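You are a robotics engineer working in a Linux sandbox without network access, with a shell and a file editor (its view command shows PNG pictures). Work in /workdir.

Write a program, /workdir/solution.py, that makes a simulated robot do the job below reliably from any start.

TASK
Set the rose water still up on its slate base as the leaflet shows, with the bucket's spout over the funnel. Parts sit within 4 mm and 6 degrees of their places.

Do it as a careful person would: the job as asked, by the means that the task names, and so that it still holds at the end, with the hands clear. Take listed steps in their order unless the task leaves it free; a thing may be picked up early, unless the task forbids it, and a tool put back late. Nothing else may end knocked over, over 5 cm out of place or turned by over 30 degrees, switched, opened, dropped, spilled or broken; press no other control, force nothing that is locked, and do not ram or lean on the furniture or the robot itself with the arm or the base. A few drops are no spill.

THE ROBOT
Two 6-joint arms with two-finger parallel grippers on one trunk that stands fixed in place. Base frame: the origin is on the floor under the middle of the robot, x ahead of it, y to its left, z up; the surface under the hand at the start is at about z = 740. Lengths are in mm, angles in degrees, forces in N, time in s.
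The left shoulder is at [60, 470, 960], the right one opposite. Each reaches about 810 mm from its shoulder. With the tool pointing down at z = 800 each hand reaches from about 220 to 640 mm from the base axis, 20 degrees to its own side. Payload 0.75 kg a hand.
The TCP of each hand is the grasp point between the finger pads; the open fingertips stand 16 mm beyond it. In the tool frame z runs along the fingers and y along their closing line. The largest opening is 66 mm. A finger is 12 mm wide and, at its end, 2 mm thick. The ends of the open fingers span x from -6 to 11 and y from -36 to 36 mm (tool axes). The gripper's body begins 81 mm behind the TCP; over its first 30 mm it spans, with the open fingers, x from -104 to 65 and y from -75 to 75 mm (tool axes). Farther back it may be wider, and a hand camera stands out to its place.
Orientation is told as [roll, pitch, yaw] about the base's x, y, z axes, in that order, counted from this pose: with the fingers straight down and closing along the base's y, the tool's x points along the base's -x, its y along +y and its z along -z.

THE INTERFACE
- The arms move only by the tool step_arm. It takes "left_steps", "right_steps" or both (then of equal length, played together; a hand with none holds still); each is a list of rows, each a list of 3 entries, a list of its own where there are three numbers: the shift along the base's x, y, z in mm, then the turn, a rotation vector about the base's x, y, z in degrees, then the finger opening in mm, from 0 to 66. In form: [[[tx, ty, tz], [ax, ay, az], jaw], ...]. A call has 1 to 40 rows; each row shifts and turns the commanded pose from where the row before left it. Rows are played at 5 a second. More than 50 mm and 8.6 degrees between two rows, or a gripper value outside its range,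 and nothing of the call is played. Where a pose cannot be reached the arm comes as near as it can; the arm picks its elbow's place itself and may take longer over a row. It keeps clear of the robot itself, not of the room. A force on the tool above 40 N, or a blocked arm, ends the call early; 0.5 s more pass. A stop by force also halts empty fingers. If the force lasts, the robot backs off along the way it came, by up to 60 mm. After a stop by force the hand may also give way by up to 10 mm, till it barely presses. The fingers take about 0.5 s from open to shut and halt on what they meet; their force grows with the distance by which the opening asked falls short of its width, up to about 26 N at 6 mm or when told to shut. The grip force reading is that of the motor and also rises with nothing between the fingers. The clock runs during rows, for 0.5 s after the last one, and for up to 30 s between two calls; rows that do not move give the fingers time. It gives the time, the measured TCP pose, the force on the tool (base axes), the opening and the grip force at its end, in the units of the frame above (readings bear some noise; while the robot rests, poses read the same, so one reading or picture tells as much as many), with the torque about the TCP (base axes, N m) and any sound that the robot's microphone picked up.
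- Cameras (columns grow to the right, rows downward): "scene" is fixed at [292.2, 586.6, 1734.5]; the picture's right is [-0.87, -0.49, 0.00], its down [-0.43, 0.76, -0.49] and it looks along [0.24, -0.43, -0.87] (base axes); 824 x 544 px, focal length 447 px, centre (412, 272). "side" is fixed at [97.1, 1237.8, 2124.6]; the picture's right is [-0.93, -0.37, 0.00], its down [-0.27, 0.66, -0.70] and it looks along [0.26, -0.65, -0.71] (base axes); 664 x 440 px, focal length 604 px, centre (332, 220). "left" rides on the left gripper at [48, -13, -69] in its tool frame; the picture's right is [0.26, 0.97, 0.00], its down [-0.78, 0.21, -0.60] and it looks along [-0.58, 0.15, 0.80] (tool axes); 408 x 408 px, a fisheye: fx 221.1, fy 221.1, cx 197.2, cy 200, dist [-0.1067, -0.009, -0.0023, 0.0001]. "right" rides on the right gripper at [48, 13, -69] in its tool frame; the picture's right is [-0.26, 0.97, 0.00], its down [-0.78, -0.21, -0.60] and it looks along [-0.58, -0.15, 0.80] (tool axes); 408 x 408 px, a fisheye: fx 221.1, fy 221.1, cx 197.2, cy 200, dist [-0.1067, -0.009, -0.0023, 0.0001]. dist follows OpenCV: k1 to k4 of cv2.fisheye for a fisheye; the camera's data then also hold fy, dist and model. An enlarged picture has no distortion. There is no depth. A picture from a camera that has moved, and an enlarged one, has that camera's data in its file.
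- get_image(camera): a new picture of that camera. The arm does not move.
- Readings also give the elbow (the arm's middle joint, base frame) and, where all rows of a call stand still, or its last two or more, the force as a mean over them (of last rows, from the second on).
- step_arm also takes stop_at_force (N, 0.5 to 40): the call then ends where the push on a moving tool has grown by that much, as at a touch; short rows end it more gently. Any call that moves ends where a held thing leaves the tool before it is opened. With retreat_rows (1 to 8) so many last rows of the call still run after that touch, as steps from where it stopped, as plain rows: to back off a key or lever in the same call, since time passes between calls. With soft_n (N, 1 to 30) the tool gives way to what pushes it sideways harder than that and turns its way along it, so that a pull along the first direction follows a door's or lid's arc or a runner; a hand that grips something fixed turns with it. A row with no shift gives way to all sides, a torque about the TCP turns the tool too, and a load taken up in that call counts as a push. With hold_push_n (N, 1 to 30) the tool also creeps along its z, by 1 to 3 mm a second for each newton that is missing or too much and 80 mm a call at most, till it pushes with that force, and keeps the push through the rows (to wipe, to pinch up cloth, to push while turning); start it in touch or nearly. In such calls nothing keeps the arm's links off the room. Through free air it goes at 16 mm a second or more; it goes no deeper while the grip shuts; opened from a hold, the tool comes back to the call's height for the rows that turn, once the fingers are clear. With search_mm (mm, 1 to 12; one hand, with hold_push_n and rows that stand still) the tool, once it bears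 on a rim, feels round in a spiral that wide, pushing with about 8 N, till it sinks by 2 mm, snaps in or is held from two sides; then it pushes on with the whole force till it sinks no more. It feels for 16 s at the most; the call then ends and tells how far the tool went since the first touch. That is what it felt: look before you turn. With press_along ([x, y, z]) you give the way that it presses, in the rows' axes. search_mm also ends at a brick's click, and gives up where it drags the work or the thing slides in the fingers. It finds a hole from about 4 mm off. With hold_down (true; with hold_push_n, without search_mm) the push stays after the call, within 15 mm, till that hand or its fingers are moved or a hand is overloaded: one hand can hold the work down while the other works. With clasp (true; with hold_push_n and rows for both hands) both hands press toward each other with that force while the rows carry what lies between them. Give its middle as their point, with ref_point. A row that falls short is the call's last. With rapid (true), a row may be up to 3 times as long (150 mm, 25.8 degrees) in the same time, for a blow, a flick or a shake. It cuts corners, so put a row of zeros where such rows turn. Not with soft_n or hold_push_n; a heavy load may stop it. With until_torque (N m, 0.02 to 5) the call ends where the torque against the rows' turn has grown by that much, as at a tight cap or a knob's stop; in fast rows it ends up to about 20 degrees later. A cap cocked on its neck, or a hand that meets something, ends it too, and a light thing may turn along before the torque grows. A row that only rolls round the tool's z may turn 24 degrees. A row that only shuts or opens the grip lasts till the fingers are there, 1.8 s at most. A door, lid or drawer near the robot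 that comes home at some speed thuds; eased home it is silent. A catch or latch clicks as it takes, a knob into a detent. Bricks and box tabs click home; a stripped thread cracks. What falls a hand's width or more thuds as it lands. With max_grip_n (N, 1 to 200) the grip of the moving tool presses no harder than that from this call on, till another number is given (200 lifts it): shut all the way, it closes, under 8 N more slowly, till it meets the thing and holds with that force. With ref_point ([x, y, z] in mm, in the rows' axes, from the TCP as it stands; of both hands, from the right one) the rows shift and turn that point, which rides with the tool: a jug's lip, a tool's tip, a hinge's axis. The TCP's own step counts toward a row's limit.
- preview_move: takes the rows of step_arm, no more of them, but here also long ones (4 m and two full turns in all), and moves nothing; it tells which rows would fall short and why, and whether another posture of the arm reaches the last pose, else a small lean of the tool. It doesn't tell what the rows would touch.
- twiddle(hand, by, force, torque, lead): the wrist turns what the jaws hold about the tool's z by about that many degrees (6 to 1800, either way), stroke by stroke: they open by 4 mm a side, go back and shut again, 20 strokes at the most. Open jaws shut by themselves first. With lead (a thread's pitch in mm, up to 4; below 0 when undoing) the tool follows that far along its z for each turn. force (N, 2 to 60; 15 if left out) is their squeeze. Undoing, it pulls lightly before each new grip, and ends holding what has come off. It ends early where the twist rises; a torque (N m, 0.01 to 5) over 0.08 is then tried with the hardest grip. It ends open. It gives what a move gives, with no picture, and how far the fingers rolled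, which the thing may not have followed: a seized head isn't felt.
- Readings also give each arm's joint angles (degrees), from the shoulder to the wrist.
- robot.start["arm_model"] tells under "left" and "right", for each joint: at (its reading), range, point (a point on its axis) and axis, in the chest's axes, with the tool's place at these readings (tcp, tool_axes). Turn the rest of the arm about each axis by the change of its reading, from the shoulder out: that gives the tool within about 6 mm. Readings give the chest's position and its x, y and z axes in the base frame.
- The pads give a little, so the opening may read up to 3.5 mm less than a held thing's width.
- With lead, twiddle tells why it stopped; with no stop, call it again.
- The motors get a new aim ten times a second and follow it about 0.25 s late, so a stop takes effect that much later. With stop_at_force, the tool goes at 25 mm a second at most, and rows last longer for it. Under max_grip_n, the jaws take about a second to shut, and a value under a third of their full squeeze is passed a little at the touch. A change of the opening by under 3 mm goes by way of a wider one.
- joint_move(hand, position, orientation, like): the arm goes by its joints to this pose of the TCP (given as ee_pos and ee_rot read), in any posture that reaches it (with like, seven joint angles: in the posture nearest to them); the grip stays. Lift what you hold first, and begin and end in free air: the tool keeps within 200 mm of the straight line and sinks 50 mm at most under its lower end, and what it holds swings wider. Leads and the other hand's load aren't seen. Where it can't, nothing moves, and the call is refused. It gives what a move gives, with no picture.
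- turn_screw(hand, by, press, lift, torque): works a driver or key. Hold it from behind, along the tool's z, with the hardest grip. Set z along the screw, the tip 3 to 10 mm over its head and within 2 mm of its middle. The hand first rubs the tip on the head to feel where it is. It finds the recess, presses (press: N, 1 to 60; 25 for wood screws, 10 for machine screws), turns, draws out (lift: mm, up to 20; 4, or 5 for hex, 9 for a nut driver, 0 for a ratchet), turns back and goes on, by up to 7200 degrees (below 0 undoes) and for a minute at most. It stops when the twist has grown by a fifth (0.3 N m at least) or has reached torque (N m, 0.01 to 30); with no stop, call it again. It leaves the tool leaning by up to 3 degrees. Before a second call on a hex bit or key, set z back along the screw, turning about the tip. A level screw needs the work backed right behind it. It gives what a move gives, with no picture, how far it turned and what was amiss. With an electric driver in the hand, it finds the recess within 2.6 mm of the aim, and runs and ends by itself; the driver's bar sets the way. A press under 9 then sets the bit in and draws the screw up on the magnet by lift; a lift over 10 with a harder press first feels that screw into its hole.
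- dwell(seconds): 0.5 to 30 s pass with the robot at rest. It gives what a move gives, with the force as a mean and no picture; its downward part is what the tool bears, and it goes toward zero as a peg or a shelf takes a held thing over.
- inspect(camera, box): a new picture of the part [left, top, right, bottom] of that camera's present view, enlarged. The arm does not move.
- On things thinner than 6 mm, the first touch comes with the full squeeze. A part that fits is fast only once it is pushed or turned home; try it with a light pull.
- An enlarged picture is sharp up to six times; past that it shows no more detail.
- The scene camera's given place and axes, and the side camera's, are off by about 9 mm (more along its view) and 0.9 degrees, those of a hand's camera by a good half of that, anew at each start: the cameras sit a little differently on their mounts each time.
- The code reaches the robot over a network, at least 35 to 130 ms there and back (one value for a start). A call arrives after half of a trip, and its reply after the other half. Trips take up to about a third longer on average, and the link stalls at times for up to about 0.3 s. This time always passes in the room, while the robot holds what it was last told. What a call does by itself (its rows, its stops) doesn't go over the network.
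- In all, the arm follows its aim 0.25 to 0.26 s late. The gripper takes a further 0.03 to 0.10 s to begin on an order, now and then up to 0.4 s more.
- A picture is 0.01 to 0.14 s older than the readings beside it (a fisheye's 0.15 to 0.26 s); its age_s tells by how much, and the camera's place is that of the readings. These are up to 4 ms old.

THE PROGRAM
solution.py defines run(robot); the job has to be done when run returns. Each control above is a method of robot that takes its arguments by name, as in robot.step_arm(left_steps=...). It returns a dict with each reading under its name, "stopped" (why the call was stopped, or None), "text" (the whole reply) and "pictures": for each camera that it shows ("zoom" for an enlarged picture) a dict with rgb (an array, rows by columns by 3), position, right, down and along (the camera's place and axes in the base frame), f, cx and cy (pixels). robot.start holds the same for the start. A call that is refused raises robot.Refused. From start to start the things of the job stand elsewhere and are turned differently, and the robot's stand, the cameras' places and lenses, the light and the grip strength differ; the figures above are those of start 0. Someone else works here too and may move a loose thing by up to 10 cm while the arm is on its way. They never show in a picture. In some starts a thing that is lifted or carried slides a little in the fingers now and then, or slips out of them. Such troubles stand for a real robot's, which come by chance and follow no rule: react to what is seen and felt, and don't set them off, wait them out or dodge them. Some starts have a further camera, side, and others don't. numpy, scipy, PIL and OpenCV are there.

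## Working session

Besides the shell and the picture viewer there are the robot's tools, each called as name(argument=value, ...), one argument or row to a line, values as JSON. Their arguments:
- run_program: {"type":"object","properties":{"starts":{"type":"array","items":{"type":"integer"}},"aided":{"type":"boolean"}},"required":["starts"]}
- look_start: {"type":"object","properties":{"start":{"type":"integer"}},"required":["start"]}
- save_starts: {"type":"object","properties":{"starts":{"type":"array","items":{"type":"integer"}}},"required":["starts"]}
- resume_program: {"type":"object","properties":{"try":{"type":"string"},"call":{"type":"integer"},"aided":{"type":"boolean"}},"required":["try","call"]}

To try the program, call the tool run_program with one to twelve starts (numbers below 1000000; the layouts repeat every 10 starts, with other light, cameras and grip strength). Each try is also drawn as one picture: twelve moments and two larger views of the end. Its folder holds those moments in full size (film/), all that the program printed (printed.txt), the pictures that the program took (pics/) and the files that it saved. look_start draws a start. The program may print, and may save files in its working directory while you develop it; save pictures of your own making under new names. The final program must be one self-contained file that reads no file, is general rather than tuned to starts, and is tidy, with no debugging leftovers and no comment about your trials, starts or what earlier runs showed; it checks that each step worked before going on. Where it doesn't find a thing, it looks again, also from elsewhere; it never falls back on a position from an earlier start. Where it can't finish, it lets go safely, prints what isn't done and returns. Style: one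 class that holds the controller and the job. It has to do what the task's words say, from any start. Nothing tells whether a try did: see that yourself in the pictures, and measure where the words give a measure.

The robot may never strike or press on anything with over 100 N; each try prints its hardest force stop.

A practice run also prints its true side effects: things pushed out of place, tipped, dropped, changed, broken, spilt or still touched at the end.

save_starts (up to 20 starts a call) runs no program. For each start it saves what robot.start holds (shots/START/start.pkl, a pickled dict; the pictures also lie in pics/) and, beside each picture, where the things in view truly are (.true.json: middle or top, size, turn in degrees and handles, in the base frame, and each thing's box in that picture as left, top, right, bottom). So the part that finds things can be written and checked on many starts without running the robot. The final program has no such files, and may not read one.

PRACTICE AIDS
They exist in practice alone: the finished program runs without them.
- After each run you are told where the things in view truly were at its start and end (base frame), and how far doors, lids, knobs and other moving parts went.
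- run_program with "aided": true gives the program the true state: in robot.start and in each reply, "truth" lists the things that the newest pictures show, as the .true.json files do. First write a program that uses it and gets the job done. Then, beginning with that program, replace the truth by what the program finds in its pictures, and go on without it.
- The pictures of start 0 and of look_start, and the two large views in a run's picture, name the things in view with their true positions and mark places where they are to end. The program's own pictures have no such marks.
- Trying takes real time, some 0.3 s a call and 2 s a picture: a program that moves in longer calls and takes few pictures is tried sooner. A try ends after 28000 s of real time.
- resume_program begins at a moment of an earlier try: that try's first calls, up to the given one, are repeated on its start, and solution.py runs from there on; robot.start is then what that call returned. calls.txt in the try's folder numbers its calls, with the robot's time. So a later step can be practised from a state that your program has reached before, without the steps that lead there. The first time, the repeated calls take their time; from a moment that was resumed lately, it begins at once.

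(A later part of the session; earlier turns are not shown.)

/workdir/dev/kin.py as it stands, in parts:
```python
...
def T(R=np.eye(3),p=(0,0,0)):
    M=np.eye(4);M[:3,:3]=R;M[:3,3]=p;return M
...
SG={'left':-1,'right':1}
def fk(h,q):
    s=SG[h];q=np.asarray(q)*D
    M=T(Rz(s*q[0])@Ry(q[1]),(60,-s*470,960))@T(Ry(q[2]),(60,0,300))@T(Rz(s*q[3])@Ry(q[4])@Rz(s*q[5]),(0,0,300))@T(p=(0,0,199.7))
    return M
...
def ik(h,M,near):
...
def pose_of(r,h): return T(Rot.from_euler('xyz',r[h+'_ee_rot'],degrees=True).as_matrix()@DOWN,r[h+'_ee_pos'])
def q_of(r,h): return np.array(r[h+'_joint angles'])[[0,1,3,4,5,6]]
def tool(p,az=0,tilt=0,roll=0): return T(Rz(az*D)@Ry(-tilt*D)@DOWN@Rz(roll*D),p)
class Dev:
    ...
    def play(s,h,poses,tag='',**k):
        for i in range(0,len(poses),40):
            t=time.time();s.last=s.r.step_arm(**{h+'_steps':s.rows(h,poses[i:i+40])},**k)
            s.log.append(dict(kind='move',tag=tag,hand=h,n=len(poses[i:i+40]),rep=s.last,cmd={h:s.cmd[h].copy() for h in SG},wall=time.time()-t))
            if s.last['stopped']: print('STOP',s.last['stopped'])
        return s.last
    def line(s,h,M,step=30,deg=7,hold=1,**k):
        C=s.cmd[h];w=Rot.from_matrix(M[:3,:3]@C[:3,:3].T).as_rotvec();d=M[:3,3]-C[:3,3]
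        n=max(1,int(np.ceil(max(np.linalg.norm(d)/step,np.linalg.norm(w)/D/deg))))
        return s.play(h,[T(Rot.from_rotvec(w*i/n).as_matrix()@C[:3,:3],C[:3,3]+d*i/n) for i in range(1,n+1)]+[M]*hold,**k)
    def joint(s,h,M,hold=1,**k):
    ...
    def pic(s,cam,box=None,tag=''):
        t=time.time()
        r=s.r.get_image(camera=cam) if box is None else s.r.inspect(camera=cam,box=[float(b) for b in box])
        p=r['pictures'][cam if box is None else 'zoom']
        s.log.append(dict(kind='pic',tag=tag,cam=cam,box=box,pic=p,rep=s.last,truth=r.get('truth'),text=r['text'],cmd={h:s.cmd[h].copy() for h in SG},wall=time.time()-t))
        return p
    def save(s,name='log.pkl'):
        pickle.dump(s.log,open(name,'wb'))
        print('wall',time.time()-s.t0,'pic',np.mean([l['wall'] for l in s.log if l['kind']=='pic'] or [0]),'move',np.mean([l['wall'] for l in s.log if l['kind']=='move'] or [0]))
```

run_program(
  starts=[0,10],
)

```text
start 0: the program ran to its end; ended at 268 s after 223 calls; force stops 0; side effects: none; picture: runs/004_start0/film.png
truly, at the start (base frame, mm): slate still base middle [510.0, -20.0, 757.0], turned -90.0 degrees; spirit burner middle [366.0, 314.0, 761.0], turned 114.0 degrees; brass wick holder middle [391.0, 88.0, 753.0], turned 150.0 degrees; black pot stand middle [506.0, 487.0, 768.0], turned 179.0 degrees; copper pot middle [527.0, 209.0, 788.0], turned -71.0 degrees; sieve plate middle [625.0, 261.0, 760.0], turned -4.0 degrees; copper column middle [446.0, 367.0, 785.0], turned -76.0 degrees; rose petal basket middle [604.0, 353.0, 778.0], turned 134.0 degrees; onion dome middle [635.0, 62.0, 771.0], turned -4.0 degrees; rose water bottle middle [579.0, -359.0, 795.0], turned 155.0 degrees; drip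 funnel middle [618.0, -244.0, 770.0], turned -120.0 degrees; wooden pillar middle [616.0, -510.0, 808.0], turned -138.0 degrees; cooling bucket middle [498.0, -234.0, 790.0], turned 25.0 degrees; cooling coil middle [678.0, -70.0, 786.0], turned 141.0 degrees; arched steam pipe middle [472.0, -403.0, 773.0], turned 102.0 degrees; boiler parts board middle [471.0, 294.0, 748.0], turned -90.0 degrees
truly, at the end (base frame, mm): slate still base middle [510.0, -20.0, 757.0], turned -90.0 degrees; spirit burner middle [366.0, 314.0, 761.0], turned 114.0 degrees; brass wick holder middle [391.0, 88.0, 753.0], turned 150.0 degrees; black pot stand middle [506.0, 487.0, 768.0], turned 179.0 degrees; copper pot middle [527.0, 209.0, 788.0], turned -71.0 degrees; sieve plate middle [625.0, 261.0, 760.0], turned -4.0 degrees; copper column middle [446.0, 367.0, 785.0], turned -76.0 degrees; rose petal basket middle [604.0, 353.0, 778.0], turned 134.0 degrees; onion dome middle [635.0, 62.0, 771.0], turned -4.0 degrees; rose water bottle middle [579.0, -359.0, 795.0], turned 155.0 degrees; drip funnel middle [618.0, -244.0, 770.0], turned -120.0 degrees; wooden pillar middle [616.0, -510.0, 808.0], turned -138.0 degrees; cooling bucket middle [498.0, -234.0, 790.0], turned 25.0 degrees; cooling coil middle [678.0, -70.0, 786.0], turned 141.0 degrees; arched steam pipe middle [472.0, -403.0, 773.0], turned 102.0 degrees; cooler parts board middle [490.0, -335.0, 752.0], turned -90.0 degrees
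/workdir/runs/004_start0 True 2
wall 372.30345249176025 pic 1.5729880506342107 move 1.6943586809294564

start 10: the program ran to its end; ended at 264 s after 223 calls; force stops 0; side effects: none; picture: runs/004_start10/film.png
truly, at the start (base frame, mm): slate still base middle [510.0, -20.0, 757.0], turned -90.0 degrees; spirit burner middle [366.0, 314.0, 761.0], turned 114.0 degrees; brass wick holder middle [391.0, 88.0, 753.0], turned 150.0 degrees; black pot stand middle [506.0, 487.0, 768.0], turned 179.0 degrees; copper pot middle [527.0, 209.0, 788.0], turned -71.0 degrees; sieve plate middle [625.0, 261.0, 760.0], turned -4.0 degrees; copper column middle [446.0, 367.0, 785.0], turned -76.0 degrees; rose petal basket middle [604.0, 353.0, 778.0], turned 134.0 degrees; onion dome middle [635.0, 62.0, 771.0], turned -4.0 degrees; rose water bottle middle [579.0, -359.0, 795.0], turned 155.0 degrees; drip funnel middle [618.0, -244.0, 770.0], turned -120.0 degrees; wooden pillar middle [616.0, -510.0, 808.0], turned -138.0 degrees; cooling bucket middle [498.0, -234.0, 790.0], turned 25.0 degrees; cooling coil middle [678.0, -70.0, 786.0], turned 141.0 degrees; arched steam pipe middle [472.0, -403.0, 773.0], turned 102.0 degrees; boiler parts board middle [471.0, 294.0, 748.0], turned -90.0 degrees
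truly, at the end (base frame, mm): slate still base middle [510.0, -20.0, 757.0], turned -90.0 degrees; spirit burner middle [366.0, 314.0, 761.0], turned 114.0 degrees; brass wick holder middle [391.0, 88.0, 753.0], turned 150.0 degrees; black pot stand middle [506.0, 487.0, 768.0], turned 179.0 degrees; copper pot middle [527.0, 209.0, 788.0], turned -71.0 degrees; sieve plate middle [625.0, 261.0, 760.0], turned -4.0 degrees; copper column middle [446.0, 367.0, 785.0], turned -76.0 degrees; rose petal basket middle [604.0, 353.0, 778.0], turned 134.0 degrees; onion dome middle [635.0, 62.0, 771.0], turned -4.0 degrees; rose water bottle middle [579.0, -359.0, 795.0], turned 155.0 degrees; drip funnel middle [618.0, -244.0, 770.0], turned -120.0 degrees; wooden pillar middle [616.0, -510.0, 808.0], turned -138.0 degrees; cooling bucket middle [498.0, -234.0, 790.0], turned 25.0 degrees; cooling coil middle [678.0, -70.0, 786.0], turned 141.0 degrees; arched steam pipe middle [472.0, -403.0, 773.0], turned 102.0 degrees; cooler parts board middle [490.0, -335.0, 752.0], turned -90.0 degrees
/workdir/runs/004_start10 True 2
wall 366.79485273361206 pic 1.6283268928527832 move 1.6427267023495264
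```

```bash
cd /workdir; python3 - <<'E'
import sys;sys.path.insert(0,'dev')
from kin import *
np.set_printoptions(precision=2,suppress=True,linewidth=200)
L=pickle.load(open('runs/004_start0/log.pkl','rb'))
prev={}
for l in L:
    if l['kind']!='move' or l['hand']!='left':continue
    h=l['hand'];r=l['rep'];q=q_of(r,h);qc=ik(h,l['cmd'][h],q);qr=ik(h,pose_of(r,h),q)
    dq=qc-prev.get(h,qc);prev[h]=qc
    if l['tag']=='big': print(l['n'],'dq',dq.round(0),'err',qr-qc,'xyz',pose_of(r,h)[:3,3]-l['cmd'][h][:3,3],'q-qr',(q-qr).round(1),r[h+'_ft_force'])
    elif l['tag']=='small': print('  cmd',l['cmd'][h][:3,3],'pos',r[h+'_ee_pos'],'err',qr-qc,'%.1f'%l['wall'])
E
```

```text
6 dq [0. 0. 0. 0. 0. 0.] err [-0.41 -0.12  1.19  0.73 -0.62  0.05] xyz [-0.79  2.63 -5.39] q-qr [-0.   0.1 -0.2 -0.   0.1 -0.1] [-6.4, 5.2, -1.2]
19 dq [  9.   2.  -4.   0.   2. 137.] err [ 0.13  1.67 -2.36 -1.25  2.6   0.06] xyz [ 1.79  2.7  -3.74] q-qr [-0.  -0.   0.   0.1 -0.1  0. ] [-2.1, 2.9, -0.5]
26 dq [ -32.  -49.   77.   20.  -45. -214.] err [-0.43  0.85 -1.17  1.49  2.26 -1.45] xyz [-0.89 -2.34  0.09] q-qr [ 0.1  0.1 -0.2 -0.1  0.   0.1] [3.7, -2.0, -0.6]
10 dq [ 13.  43. -72. -18.  30. -22.] err [-0.52  1.67 -2.62  1.16  3.41 -0.46] xyz [-0.66  2.28 -4.33] q-qr [-0.   0.1 -0.2 -0.  -0.   0.1] [-6.9, 4.4, -2.3]
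14 dq [ -1. -19.  28.  -0.  11.  94.] err [-0.    1.22 -0.85  0.8   0.36 -0.88] xyz [ 1.03 -3.87 -4.84] q-qr [ 0.1  0.   0.  -0.   0.  -0.1] [3.7, -3.1, 0.0]
18 dq [ -12.    2.    9.   -1.  -28. -135.] err [ 0.23  0.95 -2.47  0.41  3.59 -0.25] xyz [-0.83 -2.94  3.06] q-qr [ 0.   0.1 -0.  -0.1 -0.1  0. ] [1.4, -1.0, 1.5]
18 dq [ 11. -29.  31.  25. -10. 109.] err [-0.63  0.49 -0.6   1.01  0.94 -1.14] xyz [ 1.48 -0.    0.48] q-qr [-0.1  0.1 -0.1 -0.1  0.1  0. ] [3.4, -1.8, -0.2]
16 dq [ -2.  27. -39.  -2.   5. 109.] err [ 0.89  0.09  0.05 -2.49  0.27  2.14] xyz [-3.23 -1.27 -3.89] q-qr [-0.   0.1 -0.1  0.1  0.  -0.1] [-3.8, 1.6, -1.0]
16 dq [ 15.   4. -15. -23.  34. -73.] err [-0.56  0.29 -0.18  0.71  0.23 -0.02] xyz [ 1.71  1.6  -1.53] q-qr [-0.   0.1 -0.1 -0.1  0.1 -0. ] [-5.4, 2.9, -2.3]
13 dq [-17. -14.  43.  -7. -36. -95.] err [-0.19  1.6  -2.13  2.08  2.72 -1.73] xyz [ 0.1  -3.59 -2.57] q-qr [-0.   0.1 -0.2 -0.1  0.1  0. ] [3.3, -2.8, -1.2]
9 dq [ 26.  11. -19.   6.  13.  73.] err [-0.67 -0.11  0.26  0.89  0.37 -1.51] xyz [ 0.51  3.73 -0.74] q-qr [-0.   0.1 -0.1 -0.   0.1  0. ] [-2.6, 3.7, -0.4]
13 dq [ -33.  -12.    1.    3.   12. -116.] err [ 0.08  2.33 -2.08  0.51  3.41  0.15] xyz [-1.84 -1.86 -6.48] q-qr [-0.   0.1 -0.1 -0.   0.1  0. ] [-1.1, -0.9, -1.7]
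17 dq [  5.   2.   3.  -2.  -1. 122.] err [-0.57  0.49 -0.33  0.96  0.31 -0.96] xyz [ 0.92  0.51 -1.77] q-qr [ 0.   0.1 -0.1  0.   0.1 -0.1] [3.0, -1.2, 0.2]
16 dq [   6.    7.  -17.    9.   -4. -103.] err [-0.5   1.42 -2.19  0.52  3.52  0.14] xyz [-0.47  2.42 -1.69] q-qr [ 0.   0.1 -0.1 -0.1 -0.1 -0. ] [-4.1, 2.6, -1.5]
15 dq [ 17.  13.  -1.  -9.   7. 118.] err [-0.44 -0.49 -0.14  0.61 -0.07 -0.77] xyz [ 2.14 -0.02  4.75] q-qr [ 0.1  0.1 -0.1 -0.   0.  -0. ] [0.3, -0.2, 1.5]
13 dq [ 11.  -2. -13.  -3.  -5.  92.] err [ 0.28  1.37 -0.31 -1.35  1.04  0.48] xyz [  0.88   2.09 -11.96] q-qr [ 0.   0.1 -0.1  0.1  0.  -0.1] [-1.0, 2.3, -1.6]
16 dq [ -12.  -21.   46.   -6.  -24. -115.] err [-0.28  0.66 -0.88  2.01  0.97 -2.04] xyz [-1.13 -2.47 -1.27] q-qr [ 0.   0.1 -0.1 -0.   0.1  0.1] [3.0, -4.5, 0.2]
6 dq [-22. -25.  17.  10.  -9. -28.] err [-0.44  0.52 -1.4   2.76  2.12 -2.68] xyz [-0.58 -3.26  2.59] q-qr [-0.   0.1 -0.2 -0.1 -0.   0.1] [2.4, -1.2, 0.6]
8 dq [ 16.  39. -46.   5.  28.  39.] err [-0.39 -0.08  0.49  0.66  0.26 -0.73] xyz [-1.33  2.89 -2.17] q-qr [ 0.   0.  -0.1  0.   0.1 -0. ] [-3.5, 3.2, -1.9]
20 dq [ -15.   -7.   28.  -27.  -40. -120.] err [ 0.41  1.2  -1.92  2.4   3.64 -2.22] xyz [-1.91 -2.16 -5.17] q-qr [-0.1  0.1 -0.1 -0.1 -0.1 -0. ] [3.3, -2.2, -1.3]
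18 dq [ 17.   1.  -3.  -2.  12. 138.] err [-0.68  0.35  0.83  1.72 -0.38 -2.46] xyz [-2.46  4.89 -8.42] q-qr [ 0.   0.1 -0.1  0.   0.  -0.1] [-0.3, 1.6, -1.5]
13 dq [ -11.   17.  -27.   16.   11. -106.] err [ 0.1   0.53 -1.25  1.58  3.02 -1.28] xyz [-5.76 -1.36 -1.63] q-qr [-0.   0.1 -0.2 -0.1  0.1 -0. ] [-4.6, 1.7, -0.7]
12 dq [12.  5. -8.  7.  0. 82.] err [-0.35 -0.3   0.95  0.87  0.05 -1.1 ] xyz [-2.2  4.1 -3.1] q-qr [-0.   0.1 -0.1  0.   0.  -0.1] [-4.8, 4.3, -0.1]
  cmd [481.  60. 900.] pos [478.7, 62.9, 897.5] err [-0.31 -0.24  0.76  1.06  0.09 -1.09] 0.6
  cmd [482.  60. 900.] pos [478.9, 61.8, 897.2] err [-0.2  -0.08  0.47  1.15  0.41 -0.87] 0.7
  cmd [483.  60. 900.] pos [478.9, 61.3, 896.5] err [-0.14 -0.11  0.66  1.3   0.25 -1.01] 0.8
  cmd [484.  60. 900.] pos [479.0, 61.3, 896.6] err [-0.07 -0.24  0.89  1.26  0.16 -0.92] 1.3
  cmd [485.  60. 900.] pos [480.3, 60.0, 896.0] err [ 0.01  0.02  0.54  1.21  0.25 -0.8 ] 0.7
  cmd [486.  60. 900.] pos [480.5, 59.8, 896.4] err [ 0.06 -0.09  0.66  1.29  0.24 -1.  ] 0.7
  cmd [485.  60. 900.] pos [480.6, 59.8, 896.5] err [-0.01  0.06  0.37  1.28  0.38 -0.96] 0.8
  cmd [484.  60. 900.] pos [480.7, 59.8, 896.5] err [-0.1   0.22  0.09  1.33  0.5  -1.07] 0.7
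  cmd [483.  60. 900.] pos [480.8, 59.8, 896.5] err [-0.18  0.38 -0.2   1.38  0.63 -1.18] 0.6
  cmd [482.  60. 900.] pos [481.2, 59.6, 896.3] err [-0.28  0.51 -0.33  1.44  0.43 -1.32] 0.6
  cmd [481.  60. 900.] pos [480.6, 60.3, 895.2] err [-0.37  0.65 -0.42  1.49  0.58 -1.43] 1.1
  cmd [480.  60. 900.] pos [479.7, 61.1, 892.9] err [-0.44  0.76 -0.18  1.54  0.33 -1.54] 0.6
  cmd [479.  60. 900.] pos [479.7, 61.2, 892.9] err [-0.5   0.95 -0.53  1.49  0.6  -1.66] 0.6
  cmd [478.  60. 900.] pos [479.2, 61.9, 891.9] err [-0.59  1.04 -0.53  1.49  0.59 -1.64] 0.6
  cmd [477.  60. 900.] pos [478.1, 62.9, 889.7] err [-0.65  1.15 -0.32  1.47  0.48 -1.59] 0.6
  cmd [476.  60. 900.] pos [477.8, 63.2, 888.7] err [-0.73  1.33 -0.47  1.52  0.54 -1.7 ] 0.8
  cmd [477.  60. 900.] pos [477.8, 63.3, 888.8] err [-0.64  1.16 -0.2   1.41  0.44 -1.46] 0.8
  cmd [478.  60. 900.] pos [477.8, 63.2, 888.9] err [-0.55  1.03  0.02  1.36  0.36 -1.34] 1.5
  cmd [479.  60. 900.] pos [477.6, 63.3, 889.0] err [-0.46  0.84  0.33  1.31  0.23 -1.22] 1.4
  cmd [480.  60. 900.] pos [477.6, 63.2, 889.2] err [-0.37  0.7   0.55  1.26  0.16 -1.11] 1.3
  cmd [480.  61. 900.] pos [477.6, 62.8, 889.5] err [-0.26  0.87  0.18  1.19  0.35 -0.96] 1.7
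  cmd [480.  62. 900.] pos [477.6, 62.7, 889.6] err [-0.21  1.02 -0.1   1.3   0.49 -0.98] 1.5
  cmd [480.  63. 900.] pos [477.6, 62.7, 889.7] err [-0.13  1.15 -0.35  1.25  0.61 -0.88] 1.5
  cmd [480.  64. 900.] pos [477.5, 62.6, 889.6] err [-0.04  1.24 -0.46  1.26  0.53 -0.9 ] 1.6
  cmd [480.  65. 900.] pos [477.0, 63.2, 888.4] err [-0.    1.36 -0.46  1.35  0.51 -1.11] 2.3
  cmd [480.  66. 900.] pos [477.2, 64.4, 887.8] err [-0.02  1.46 -0.54  1.3   0.59 -1.  ] 1.3
  cmd [480.  65. 900.] pos [477.2, 64.5, 887.9] err [-0.11  1.3  -0.28  1.35  0.49 -1.12] 1.5
  cmd [480.  64. 900.] pos [477.2, 64.5, 888.0] err [-0.19  1.16 -0.05  1.4   0.4  -1.23] 1.5
  cmd [480.  63. 900.] pos [477.0, 64.7, 888.0] err [-0.28  1.02  0.17  1.44  0.42 -1.33] 1.3
  cmd [480.  62. 900.] pos [477.2, 64.9, 888.3] err [-0.39  0.86  0.39  1.51  0.37 -1.48] 1.3
  cmd [480.  61. 900.] pos [477.3, 64.8, 888.5] err [-0.47  0.73  0.57  1.55  0.31 -1.58] 0.8
  cmd [480.  60. 900.] pos [477.8, 64.3, 889.9] err [-0.5   0.58  0.58  1.38  0.34 -1.39] 1.3
  cmd [480.  59. 900.] pos [478.1, 64.1, 890.3] err [-0.57  0.43  0.8   1.36  0.18 -1.36] 1.7
  cmd [480.  58. 900.] pos [479.1, 63.1, 893.1] err [-0.65  0.27  0.57  1.4   0.36 -1.45] 1.5
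  cmd [480.  57. 900.] pos [479.0, 62.6, 893.6] err [-0.68  0.09  0.81  1.42  0.2  -1.49] 1.4
  cmd [480.  56. 900.] pos [478.4, 61.0, 894.1] err [-0.58 -0.    0.9   1.37  0.1  -1.37] 1.4
  cmd [480.  57. 900.] pos [478.5, 60.8, 894.2] err [-0.51  0.18  0.57  1.38  0.26 -1.4 ] 1.2
  cmd [480.  58. 900.] pos [478.5, 60.7, 894.3] err [-0.42  0.32  0.28  1.33  0.39 -1.28] 1.4
  cmd [480.  59. 900.] pos [478.5, 60.7, 894.3] err [-0.34  0.47  0.04  1.29  0.5  -1.18] 1.4
  cmd [480.  60. 900.] pos [478.5, 60.6, 894.3] err [-0.25  0.62 -0.24  1.24  0.62 -1.06] 1.1
  cmd [480.  60. 901.] pos [478.5, 60.6, 894.3] err [-0.27  0.68 -0.15  1.33  0.47 -1.06] 1.2
  cmd [480.  60. 902.] pos [478.5, 60.6, 894.3] err [-0.27  0.75 -0.06  1.33  0.31 -1.05] 1.1
  cmd [480.  60. 903.] pos [478.2, 60.9, 894.2] err [-0.27  0.79  0.06  1.33  0.25 -1.05] 1.5
  cmd [480.  60. 904.] pos [477.7, 61.3, 894.0] err [-0.27  0.85  0.14  1.32  0.31 -1.04] 1.3
  cmd [480.  60. 905.] pos [477.5, 61.5, 893.9] err [-0.27  0.92  0.21  1.32  0.27 -1.04] 0.9
  cmd [480.  60. 906.] pos [477.0, 62.0, 893.9] err [-0.27  0.95  0.3   1.31  0.35 -1.03] 1.0
  cmd [480.  60. 905.] pos [477.0, 62.0, 894.0] err [-0.27  0.88  0.2   1.31  0.52 -1.03] 1.3
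  cmd [480.  60. 904.] pos [477.1, 61.9, 894.2] err [-0.27  0.78  0.17  1.32  0.55 -1.03] 0.9
  cmd [480.  60. 903.] pos [477.8, 61.3, 894.6] err [-0.27  0.76 -0.02  1.32  0.57 -1.05] 1.5
  cmd [480.  60. 902.] pos [477.9, 61.2, 894.7] err [-0.27  0.66 -0.04  1.32  0.58 -1.05] 1.4
  cmd [480.  60. 901.] pos [478.3, 60.8, 895.0] err [-0.27  0.58 -0.11  1.33  0.53 -1.05] 1.5
  cmd [480.  60. 900.] pos [478.8, 60.4, 895.6] err [-0.28  0.49 -0.22  1.33  0.53 -1.07] 1.5
  cmd [480.  60. 899.] pos [478.8, 60.4, 895.5] err [-0.28  0.43 -0.29  1.33  0.66 -1.07] 0.9
  cmd [480.  60. 898.] pos [479.3, 60.0, 895.8] err [-0.29  0.37 -0.38  1.34  0.61 -1.08] 1.2
  cmd [480.  60. 897.] pos [479.3, 60.0, 895.7] err [-0.29  0.31 -0.45  1.34  0.75 -1.08] 0.9
  cmd [480.  60. 896.] pos [479.7, 59.5, 895.7] err [-0.28  0.26 -0.51  1.34  0.66 -1.08] 1.2
  cmd [480.  60. 897.] pos [479.7, 59.5, 895.6] err [-0.28  0.33 -0.42  1.34  0.49 -1.08] 0.9
  cmd [480.  60. 898.] pos [479.5, 59.7, 895.4] err [-0.28  0.41 -0.35  1.34  0.44 -1.08] 1.5
  cmd [480.  60. 899.] pos [479.3, 59.9, 895.2] err [-0.28  0.49 -0.27  1.34  0.38 -1.07] 1.2
  cmd [480.  60. 900.] pos [479.1, 60.2, 895.0] err [-0.29  0.5  -0.05  1.34  0.15 -1.09] 0.9
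```

```bash
cd /workdir; python3 - <<'E'
import sys;sys.path.insert(0,'dev')
from kin import *
import cv2
L=pickle.load(open('runs/004_start0/log.pkl','rb'))
P=[l for l in L if l['kind']=='pic' and l['tag']=='cal']
ims=[l['pic']['rgb'][:,:,::-1] for l in P]
sel=ims[:8]+ims[22:26]
cv2.imwrite('view/a.png',np.vstack([np.hstack(sel[i:i+4]) for i in (0,4,8)]))
print(P[0]['text']); 
for l in P[:3]:
    p=l['pic'];M=pose_of(l['rep'],'left');C=T(np.array([p['right'],p['down'],p['along']]).T,p['position'])
    print((np.linalg.inv(M)@C).round(4))
print({k:v for k,v in p.items() if k!='rgb'})
E
cat > dev/exp2.py <<'E'
def run(robot):
    d=Dev(robot); rng=np.random.default_rng(0)
    h='left'
    d.joint('right',tool([300,-450,1050],0,0,0))
    for M in [tool([500,60,900],-43,25,0),tool([400,330,900],-22,0,20)]:
        d.joint(h,M,tag='big'); q0=ik(h,M,q_of(d.last,h))
        x=0
        d.pic(h,tag='tri')
        for i,dd in enumerate([.5]*4+[-.2]*14+[.2]*14+[-.1]*18):
            x+=dd
            d.play(h,[fk(h,q0+x*np.array([1,1,-1,1,1,1]))],tag='tri')
            if i%4==3:d.pic(h,tag='tri')
        for i in range(3):
            d.last=robot.dwell(seconds=3);d.log.append(dict(kind='move',tag='tri',hand=h,n=0,rep=d.last,cmd={h:d.cmd[h].copy() for h in SG},wall=0))
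    d.save()
E
cat dev/kin.py dev/exp2.py > solution.py
```

```text
taken
[[ 2.56100e-01 -7.75500e-01 -5.77200e-01  4.79585e+01]
 [ 9.66700e-01  2.06300e-01  1.51700e-01 -1.28335e+01]
 [ 1.30000e-03 -5.96700e-01  8.02400e-01 -6.95521e+01]
 [ 0.00000e+00  0.00000e+00  0.00000e+00  1.00000e+00]]
[[ 2.57900e-01 -7.76600e-01 -5.74700e-01  4.80771e+01]
 [ 9.66100e-01  2.06300e-01  1.54900e-01 -1.22150e+01]
 [-1.60000e-03 -5.95300e-01  8.03500e-01 -6.95490e+01]
 [ 0.00000e+00  0.00000e+00  0.00000e+00  1.00000e+00]]
[[ 2.56700e-01 -7.74900e-01 -5.77700e-01  4.76408e+01]
 [ 9.66500e-01  2.06300e-01  1.52700e-01 -1.29840e+01]
 [ 9.00000e-04 -5.97600e-01  8.01900e-01 -6.94797e+01]
 [ 0.00000e+00  0.00000e+00  0.00000e+00  1.00000e+00]]
{'position': array([332.5, 368.6, 985.3]), 'right': array([0.839 , 0.5418, 0.0512]), 'down': array([ 0.2151, -0.4167,  0.8833]), 'along': array([ 0.4999, -0.73  , -0.4662]), 'f': 221.1, 'cx': 197.2, 'cy': 200.0, 'fy': 221.1, 'dist': array([-1.067e-01, -9.000e-03, -2.300e-03,  1.000e-04]), 'model': 'fisheye', 'age_s': 0.201}
```

View /workdir/view/a.png

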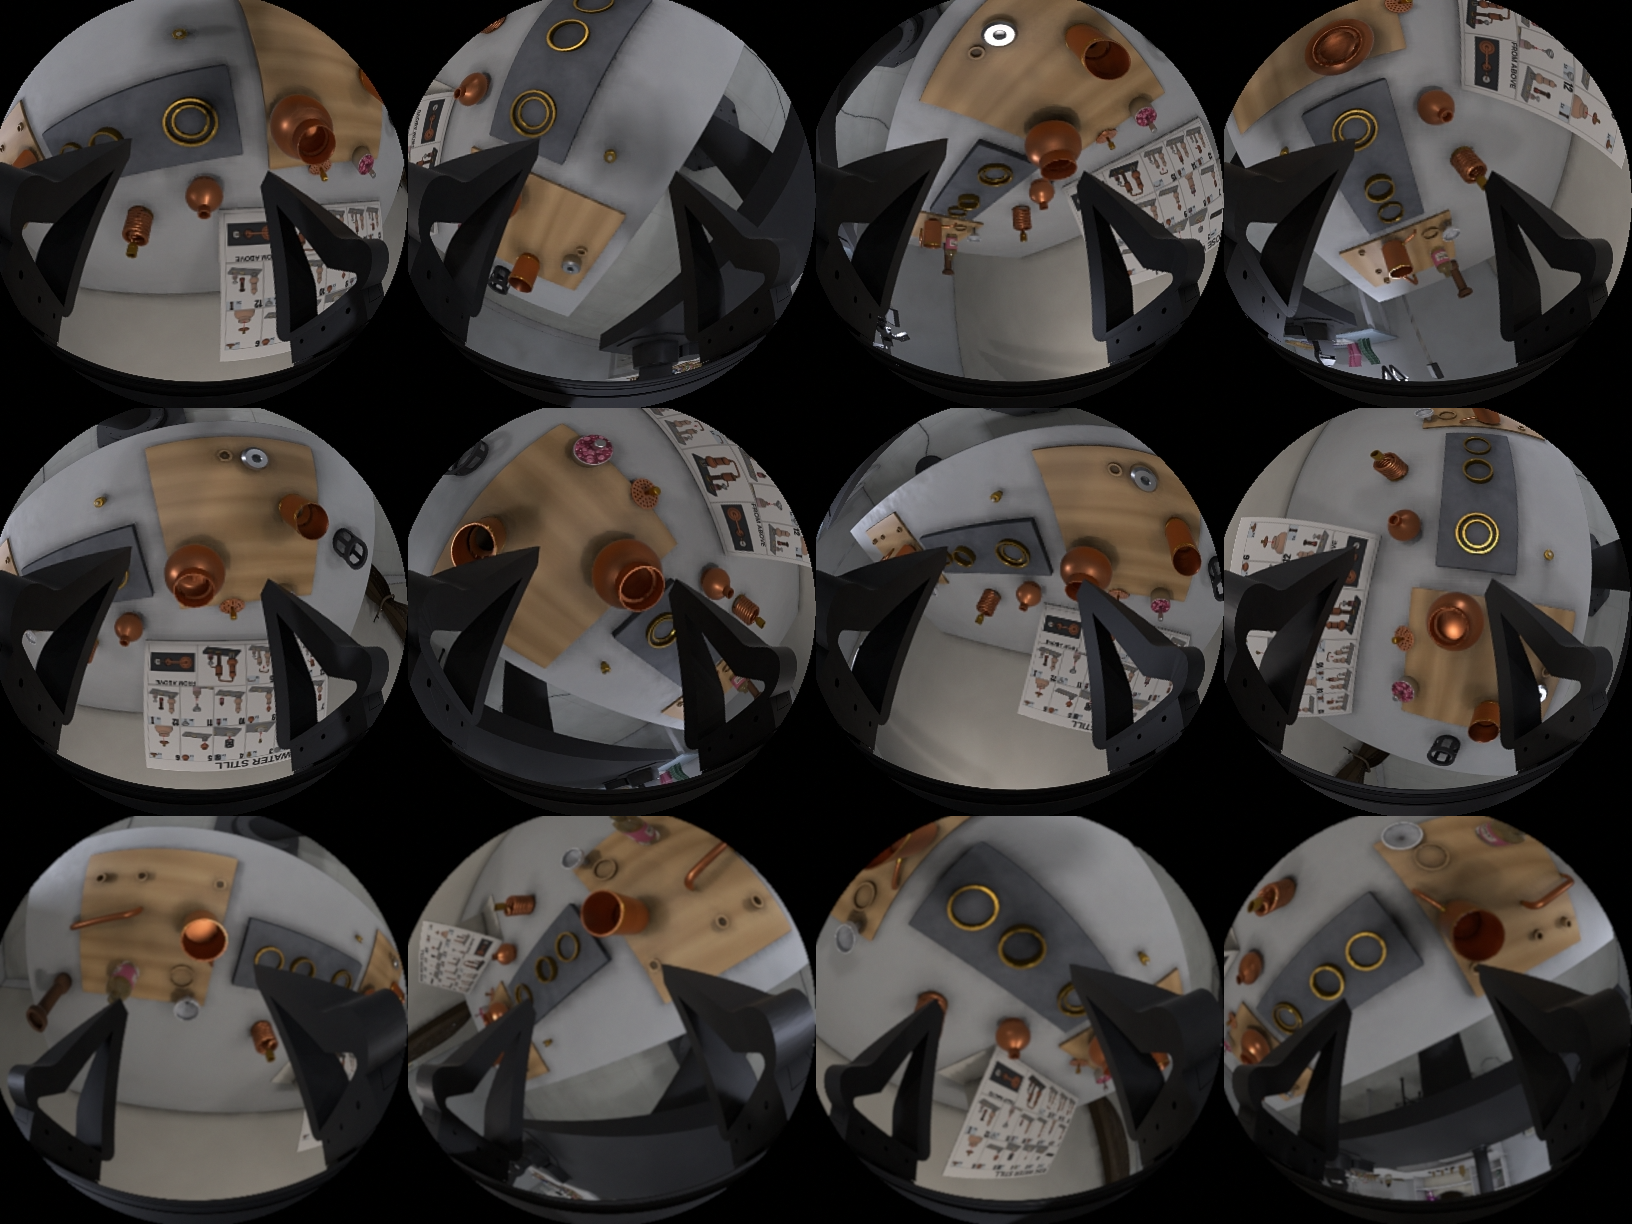

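```bash
cd /workdir; cat >> dev/kin.py <<'E'
def cam_T(p): return T(np.array([p['right'],p['down'],p['along']]).T,p['position'])
def proj(p,X,C=None):
    C=cam_T(p) if C is None else C
    x=(np.asarray(X,float)-C[:3,3])@C[:3,:3]
    if p.get('model')=='fisheye':
        r=np.hypot(x[...,0],x[...,1])+1e-9;t=np.arctan2(r,x[...,2]);k=p['dist'];t2=t*t
        s=t*(1+t2*(k[0]+t2*(k[1]+t2*(k[2]+t2*k[3]))))/r
    else: s=1/x[...,2]
    return np.stack([p['f']*x[...,0]*s+p['cx'],p.get('fy',p['f'])*x[...,1]*s+p['cy']],-1)
def box_of(p,c,r,C=None):
    u=proj(p,np.array(c)+r*np.vstack([np.eye(3),-np.eye(3)]),C);H,W=p['rgb'].shape[:2]
    return [max(0,u[:,0].min()),max(0,u[:,1].min()),min(W,u[:,0].max()),min(H,u[:,1].max())]
E
cat > dev/exp3.py <<'E'
import os,json,glob
def run(robot):
    st=int(os.getcwd().split('start')[-1])
    d=Dev(robot); rng=np.random.default_rng(0)
    sc=robot.start['pictures']['scene']
    if st==20:
        h='left'
        d.joint('right',tool([300,-450,1050],0,0,0))
        for M in [tool([500,60,900],-43,25,0),tool([400,330,900],-22,0,20)]:
            d.joint(h,M,tag='big'); q0=ik(h,M,q_of(d.last,h))
            x=0
            d.pic(h,tag='tri')
            for i,dd in enumerate([.5]*4+[-.2]*14+[.2]*14+[-.1]*18):
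                x+=dd
                d.play(h,[fk(h,q0+x*np.array([1,1,-1,1,1,1]))],tag='tri')
                if i%3==2:d.pic(h,tag='tri')
            for i in range(3):
                d.last=robot.dwell(seconds=3);d.log.append(dict(kind='move',tag='tri',hand=h,n=0,rep=d.last,cmd={h:d.cmd[h].copy() for h in SG},wall=0))
        return d.save()
    if st==10:
        # left gripper seen from the right hand's camera and the scene camera
        R0=robot.start['pictures']['right'];mount=np.linalg.inv(pose_of(robot.start,'right'))@cam_T(R0)
        d.joint('right',tool([380,-200,1040],45,55,0))
        for roll in (-45,0,45,90,135):
          for jaw in ((66,20) if roll in(45,-45,135) else (66,)):
            d.jaw['left']=jaw
            d.joint('left',tool([520,100,980],-40,0,roll),hold=4)
            p=d.pic('right');c=d.cmd['left'][:3,3]+[0,0,70]
            d.pic('right',box_of(p,c,130),tag='grip')
            d.pic('right',box_of(p,c-[0,0,50],60),tag='grip')
            d.pic('scene',box_of(sc,c,130),tag='grip')
        for jaw in (66,55,45,30,15,0):
            d.jaw['left']=jaw;d.line('left',d.cmd['left'],hold=4);d.pic('left',tag='jaw');d.pic('left',[100,70,310,280],tag='jaw')
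        return d.save()
    things={}
    for f in glob.glob(f'/workdir/shots/{st%10}/pics/*.true.json'):
        for t in json.load(open(f))['things']:things[t['name']]=t
    G=np.array([[x,y,z] for x in(-104,-50,0,65) for y in(-75,0,75) for z in(-81,-140)]+[[0,y,z] for y in(-40,0,40) for z in(16,-30)]+[[60,0,-55]]+[[x,y,z] for x in(-40,40) for y in(-40,40) for z in(-200,)],float)
    home={'left':tool([330,400,1050]),'right':tool([330,-400,1050])}
    for h in SG:d.joint(h,home[h])
    for h in SG:
        mount=np.linalg.inv(pose_of(robot.start,h))@cam_T(robot.start['pictures'][h]);p0=robot.start['pictures'][h]
        for n,t in sorted(things.items(),key=lambda k:k[1]['centre'][1]):
            c=np.array(t['centre'],float)
            if 'board' in n or (c[1]>0)!=(h=='left'):continue
            rad=max(t['size'])*0.62
            for el in (8,55):
                best=None
                for k in range(1500):
                    M=tool([0,0,0],rng.uniform(-100,100),rng.uniform(-30,85),rng.uniform(-60,60))
                    C=M@mount;dist=rng.uniform(120+rad*.8,200+rad)
                    v=C[:3,:3]@np.array([rng.uniform(-.2,.2),rng.uniform(-.6,-.2),1]);v/=np.linalg.norm(v)
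                    M[:3,3]=c-v*dist-C[:3,3]
                    q=ik(h,M,np.array([30,10,90,0,60,0]))
                    if q is None or not(25<q[2]<150 and 15<q[4]<115 and q[1]<65 and abs(q[3])<100 and abs(q[5])<160):continue
                    P=G@M[:3,:3].T+M[:3,3]
                    if P[:,2].min()<785 or P[:,0].max()>690 or P[:,0].min()<170:continue
                    if any(((np.hypot(*(P[:,:2]-u['centre'][:2]).T)<min(max(u['size'])/2,70)+40)&(P[:,2]<u['foot_top_z'][1]+35)).any() for u in things.values()):continue
                    e=abs(np.degrees(np.arcsin(-v[2]))-el)+dist*.1
                    if best is None or e<best[0]:best=(e,M)
                if best is None:continue
                M=best[1];up=M.copy();up[2,3]=max(M[2,3],960)
                if ik(h,up,np.zeros(6)) is None:continue
                d.joint(h,up,hold=0);d.line(h,M,hold=2)
                C=pose_of(d.last,h)@mount
                d.pic(h,box_of(p0,c,rad+14,C),tag=n);d.log[-1]['thing']=t
                d.line(h,up,hold=0)
        d.joint(h,home[h])
    for n,t in things.items():
        if 'board' in n:continue
        d.pic('scene',box_of(sc,t['centre'],max(t['size'])*.55+15),tag=n);d.log[-1]['thing']=t
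    d.save()
E
cat dev/kin.py dev/exp3.py > solution.py
```

```text
(no output)
```

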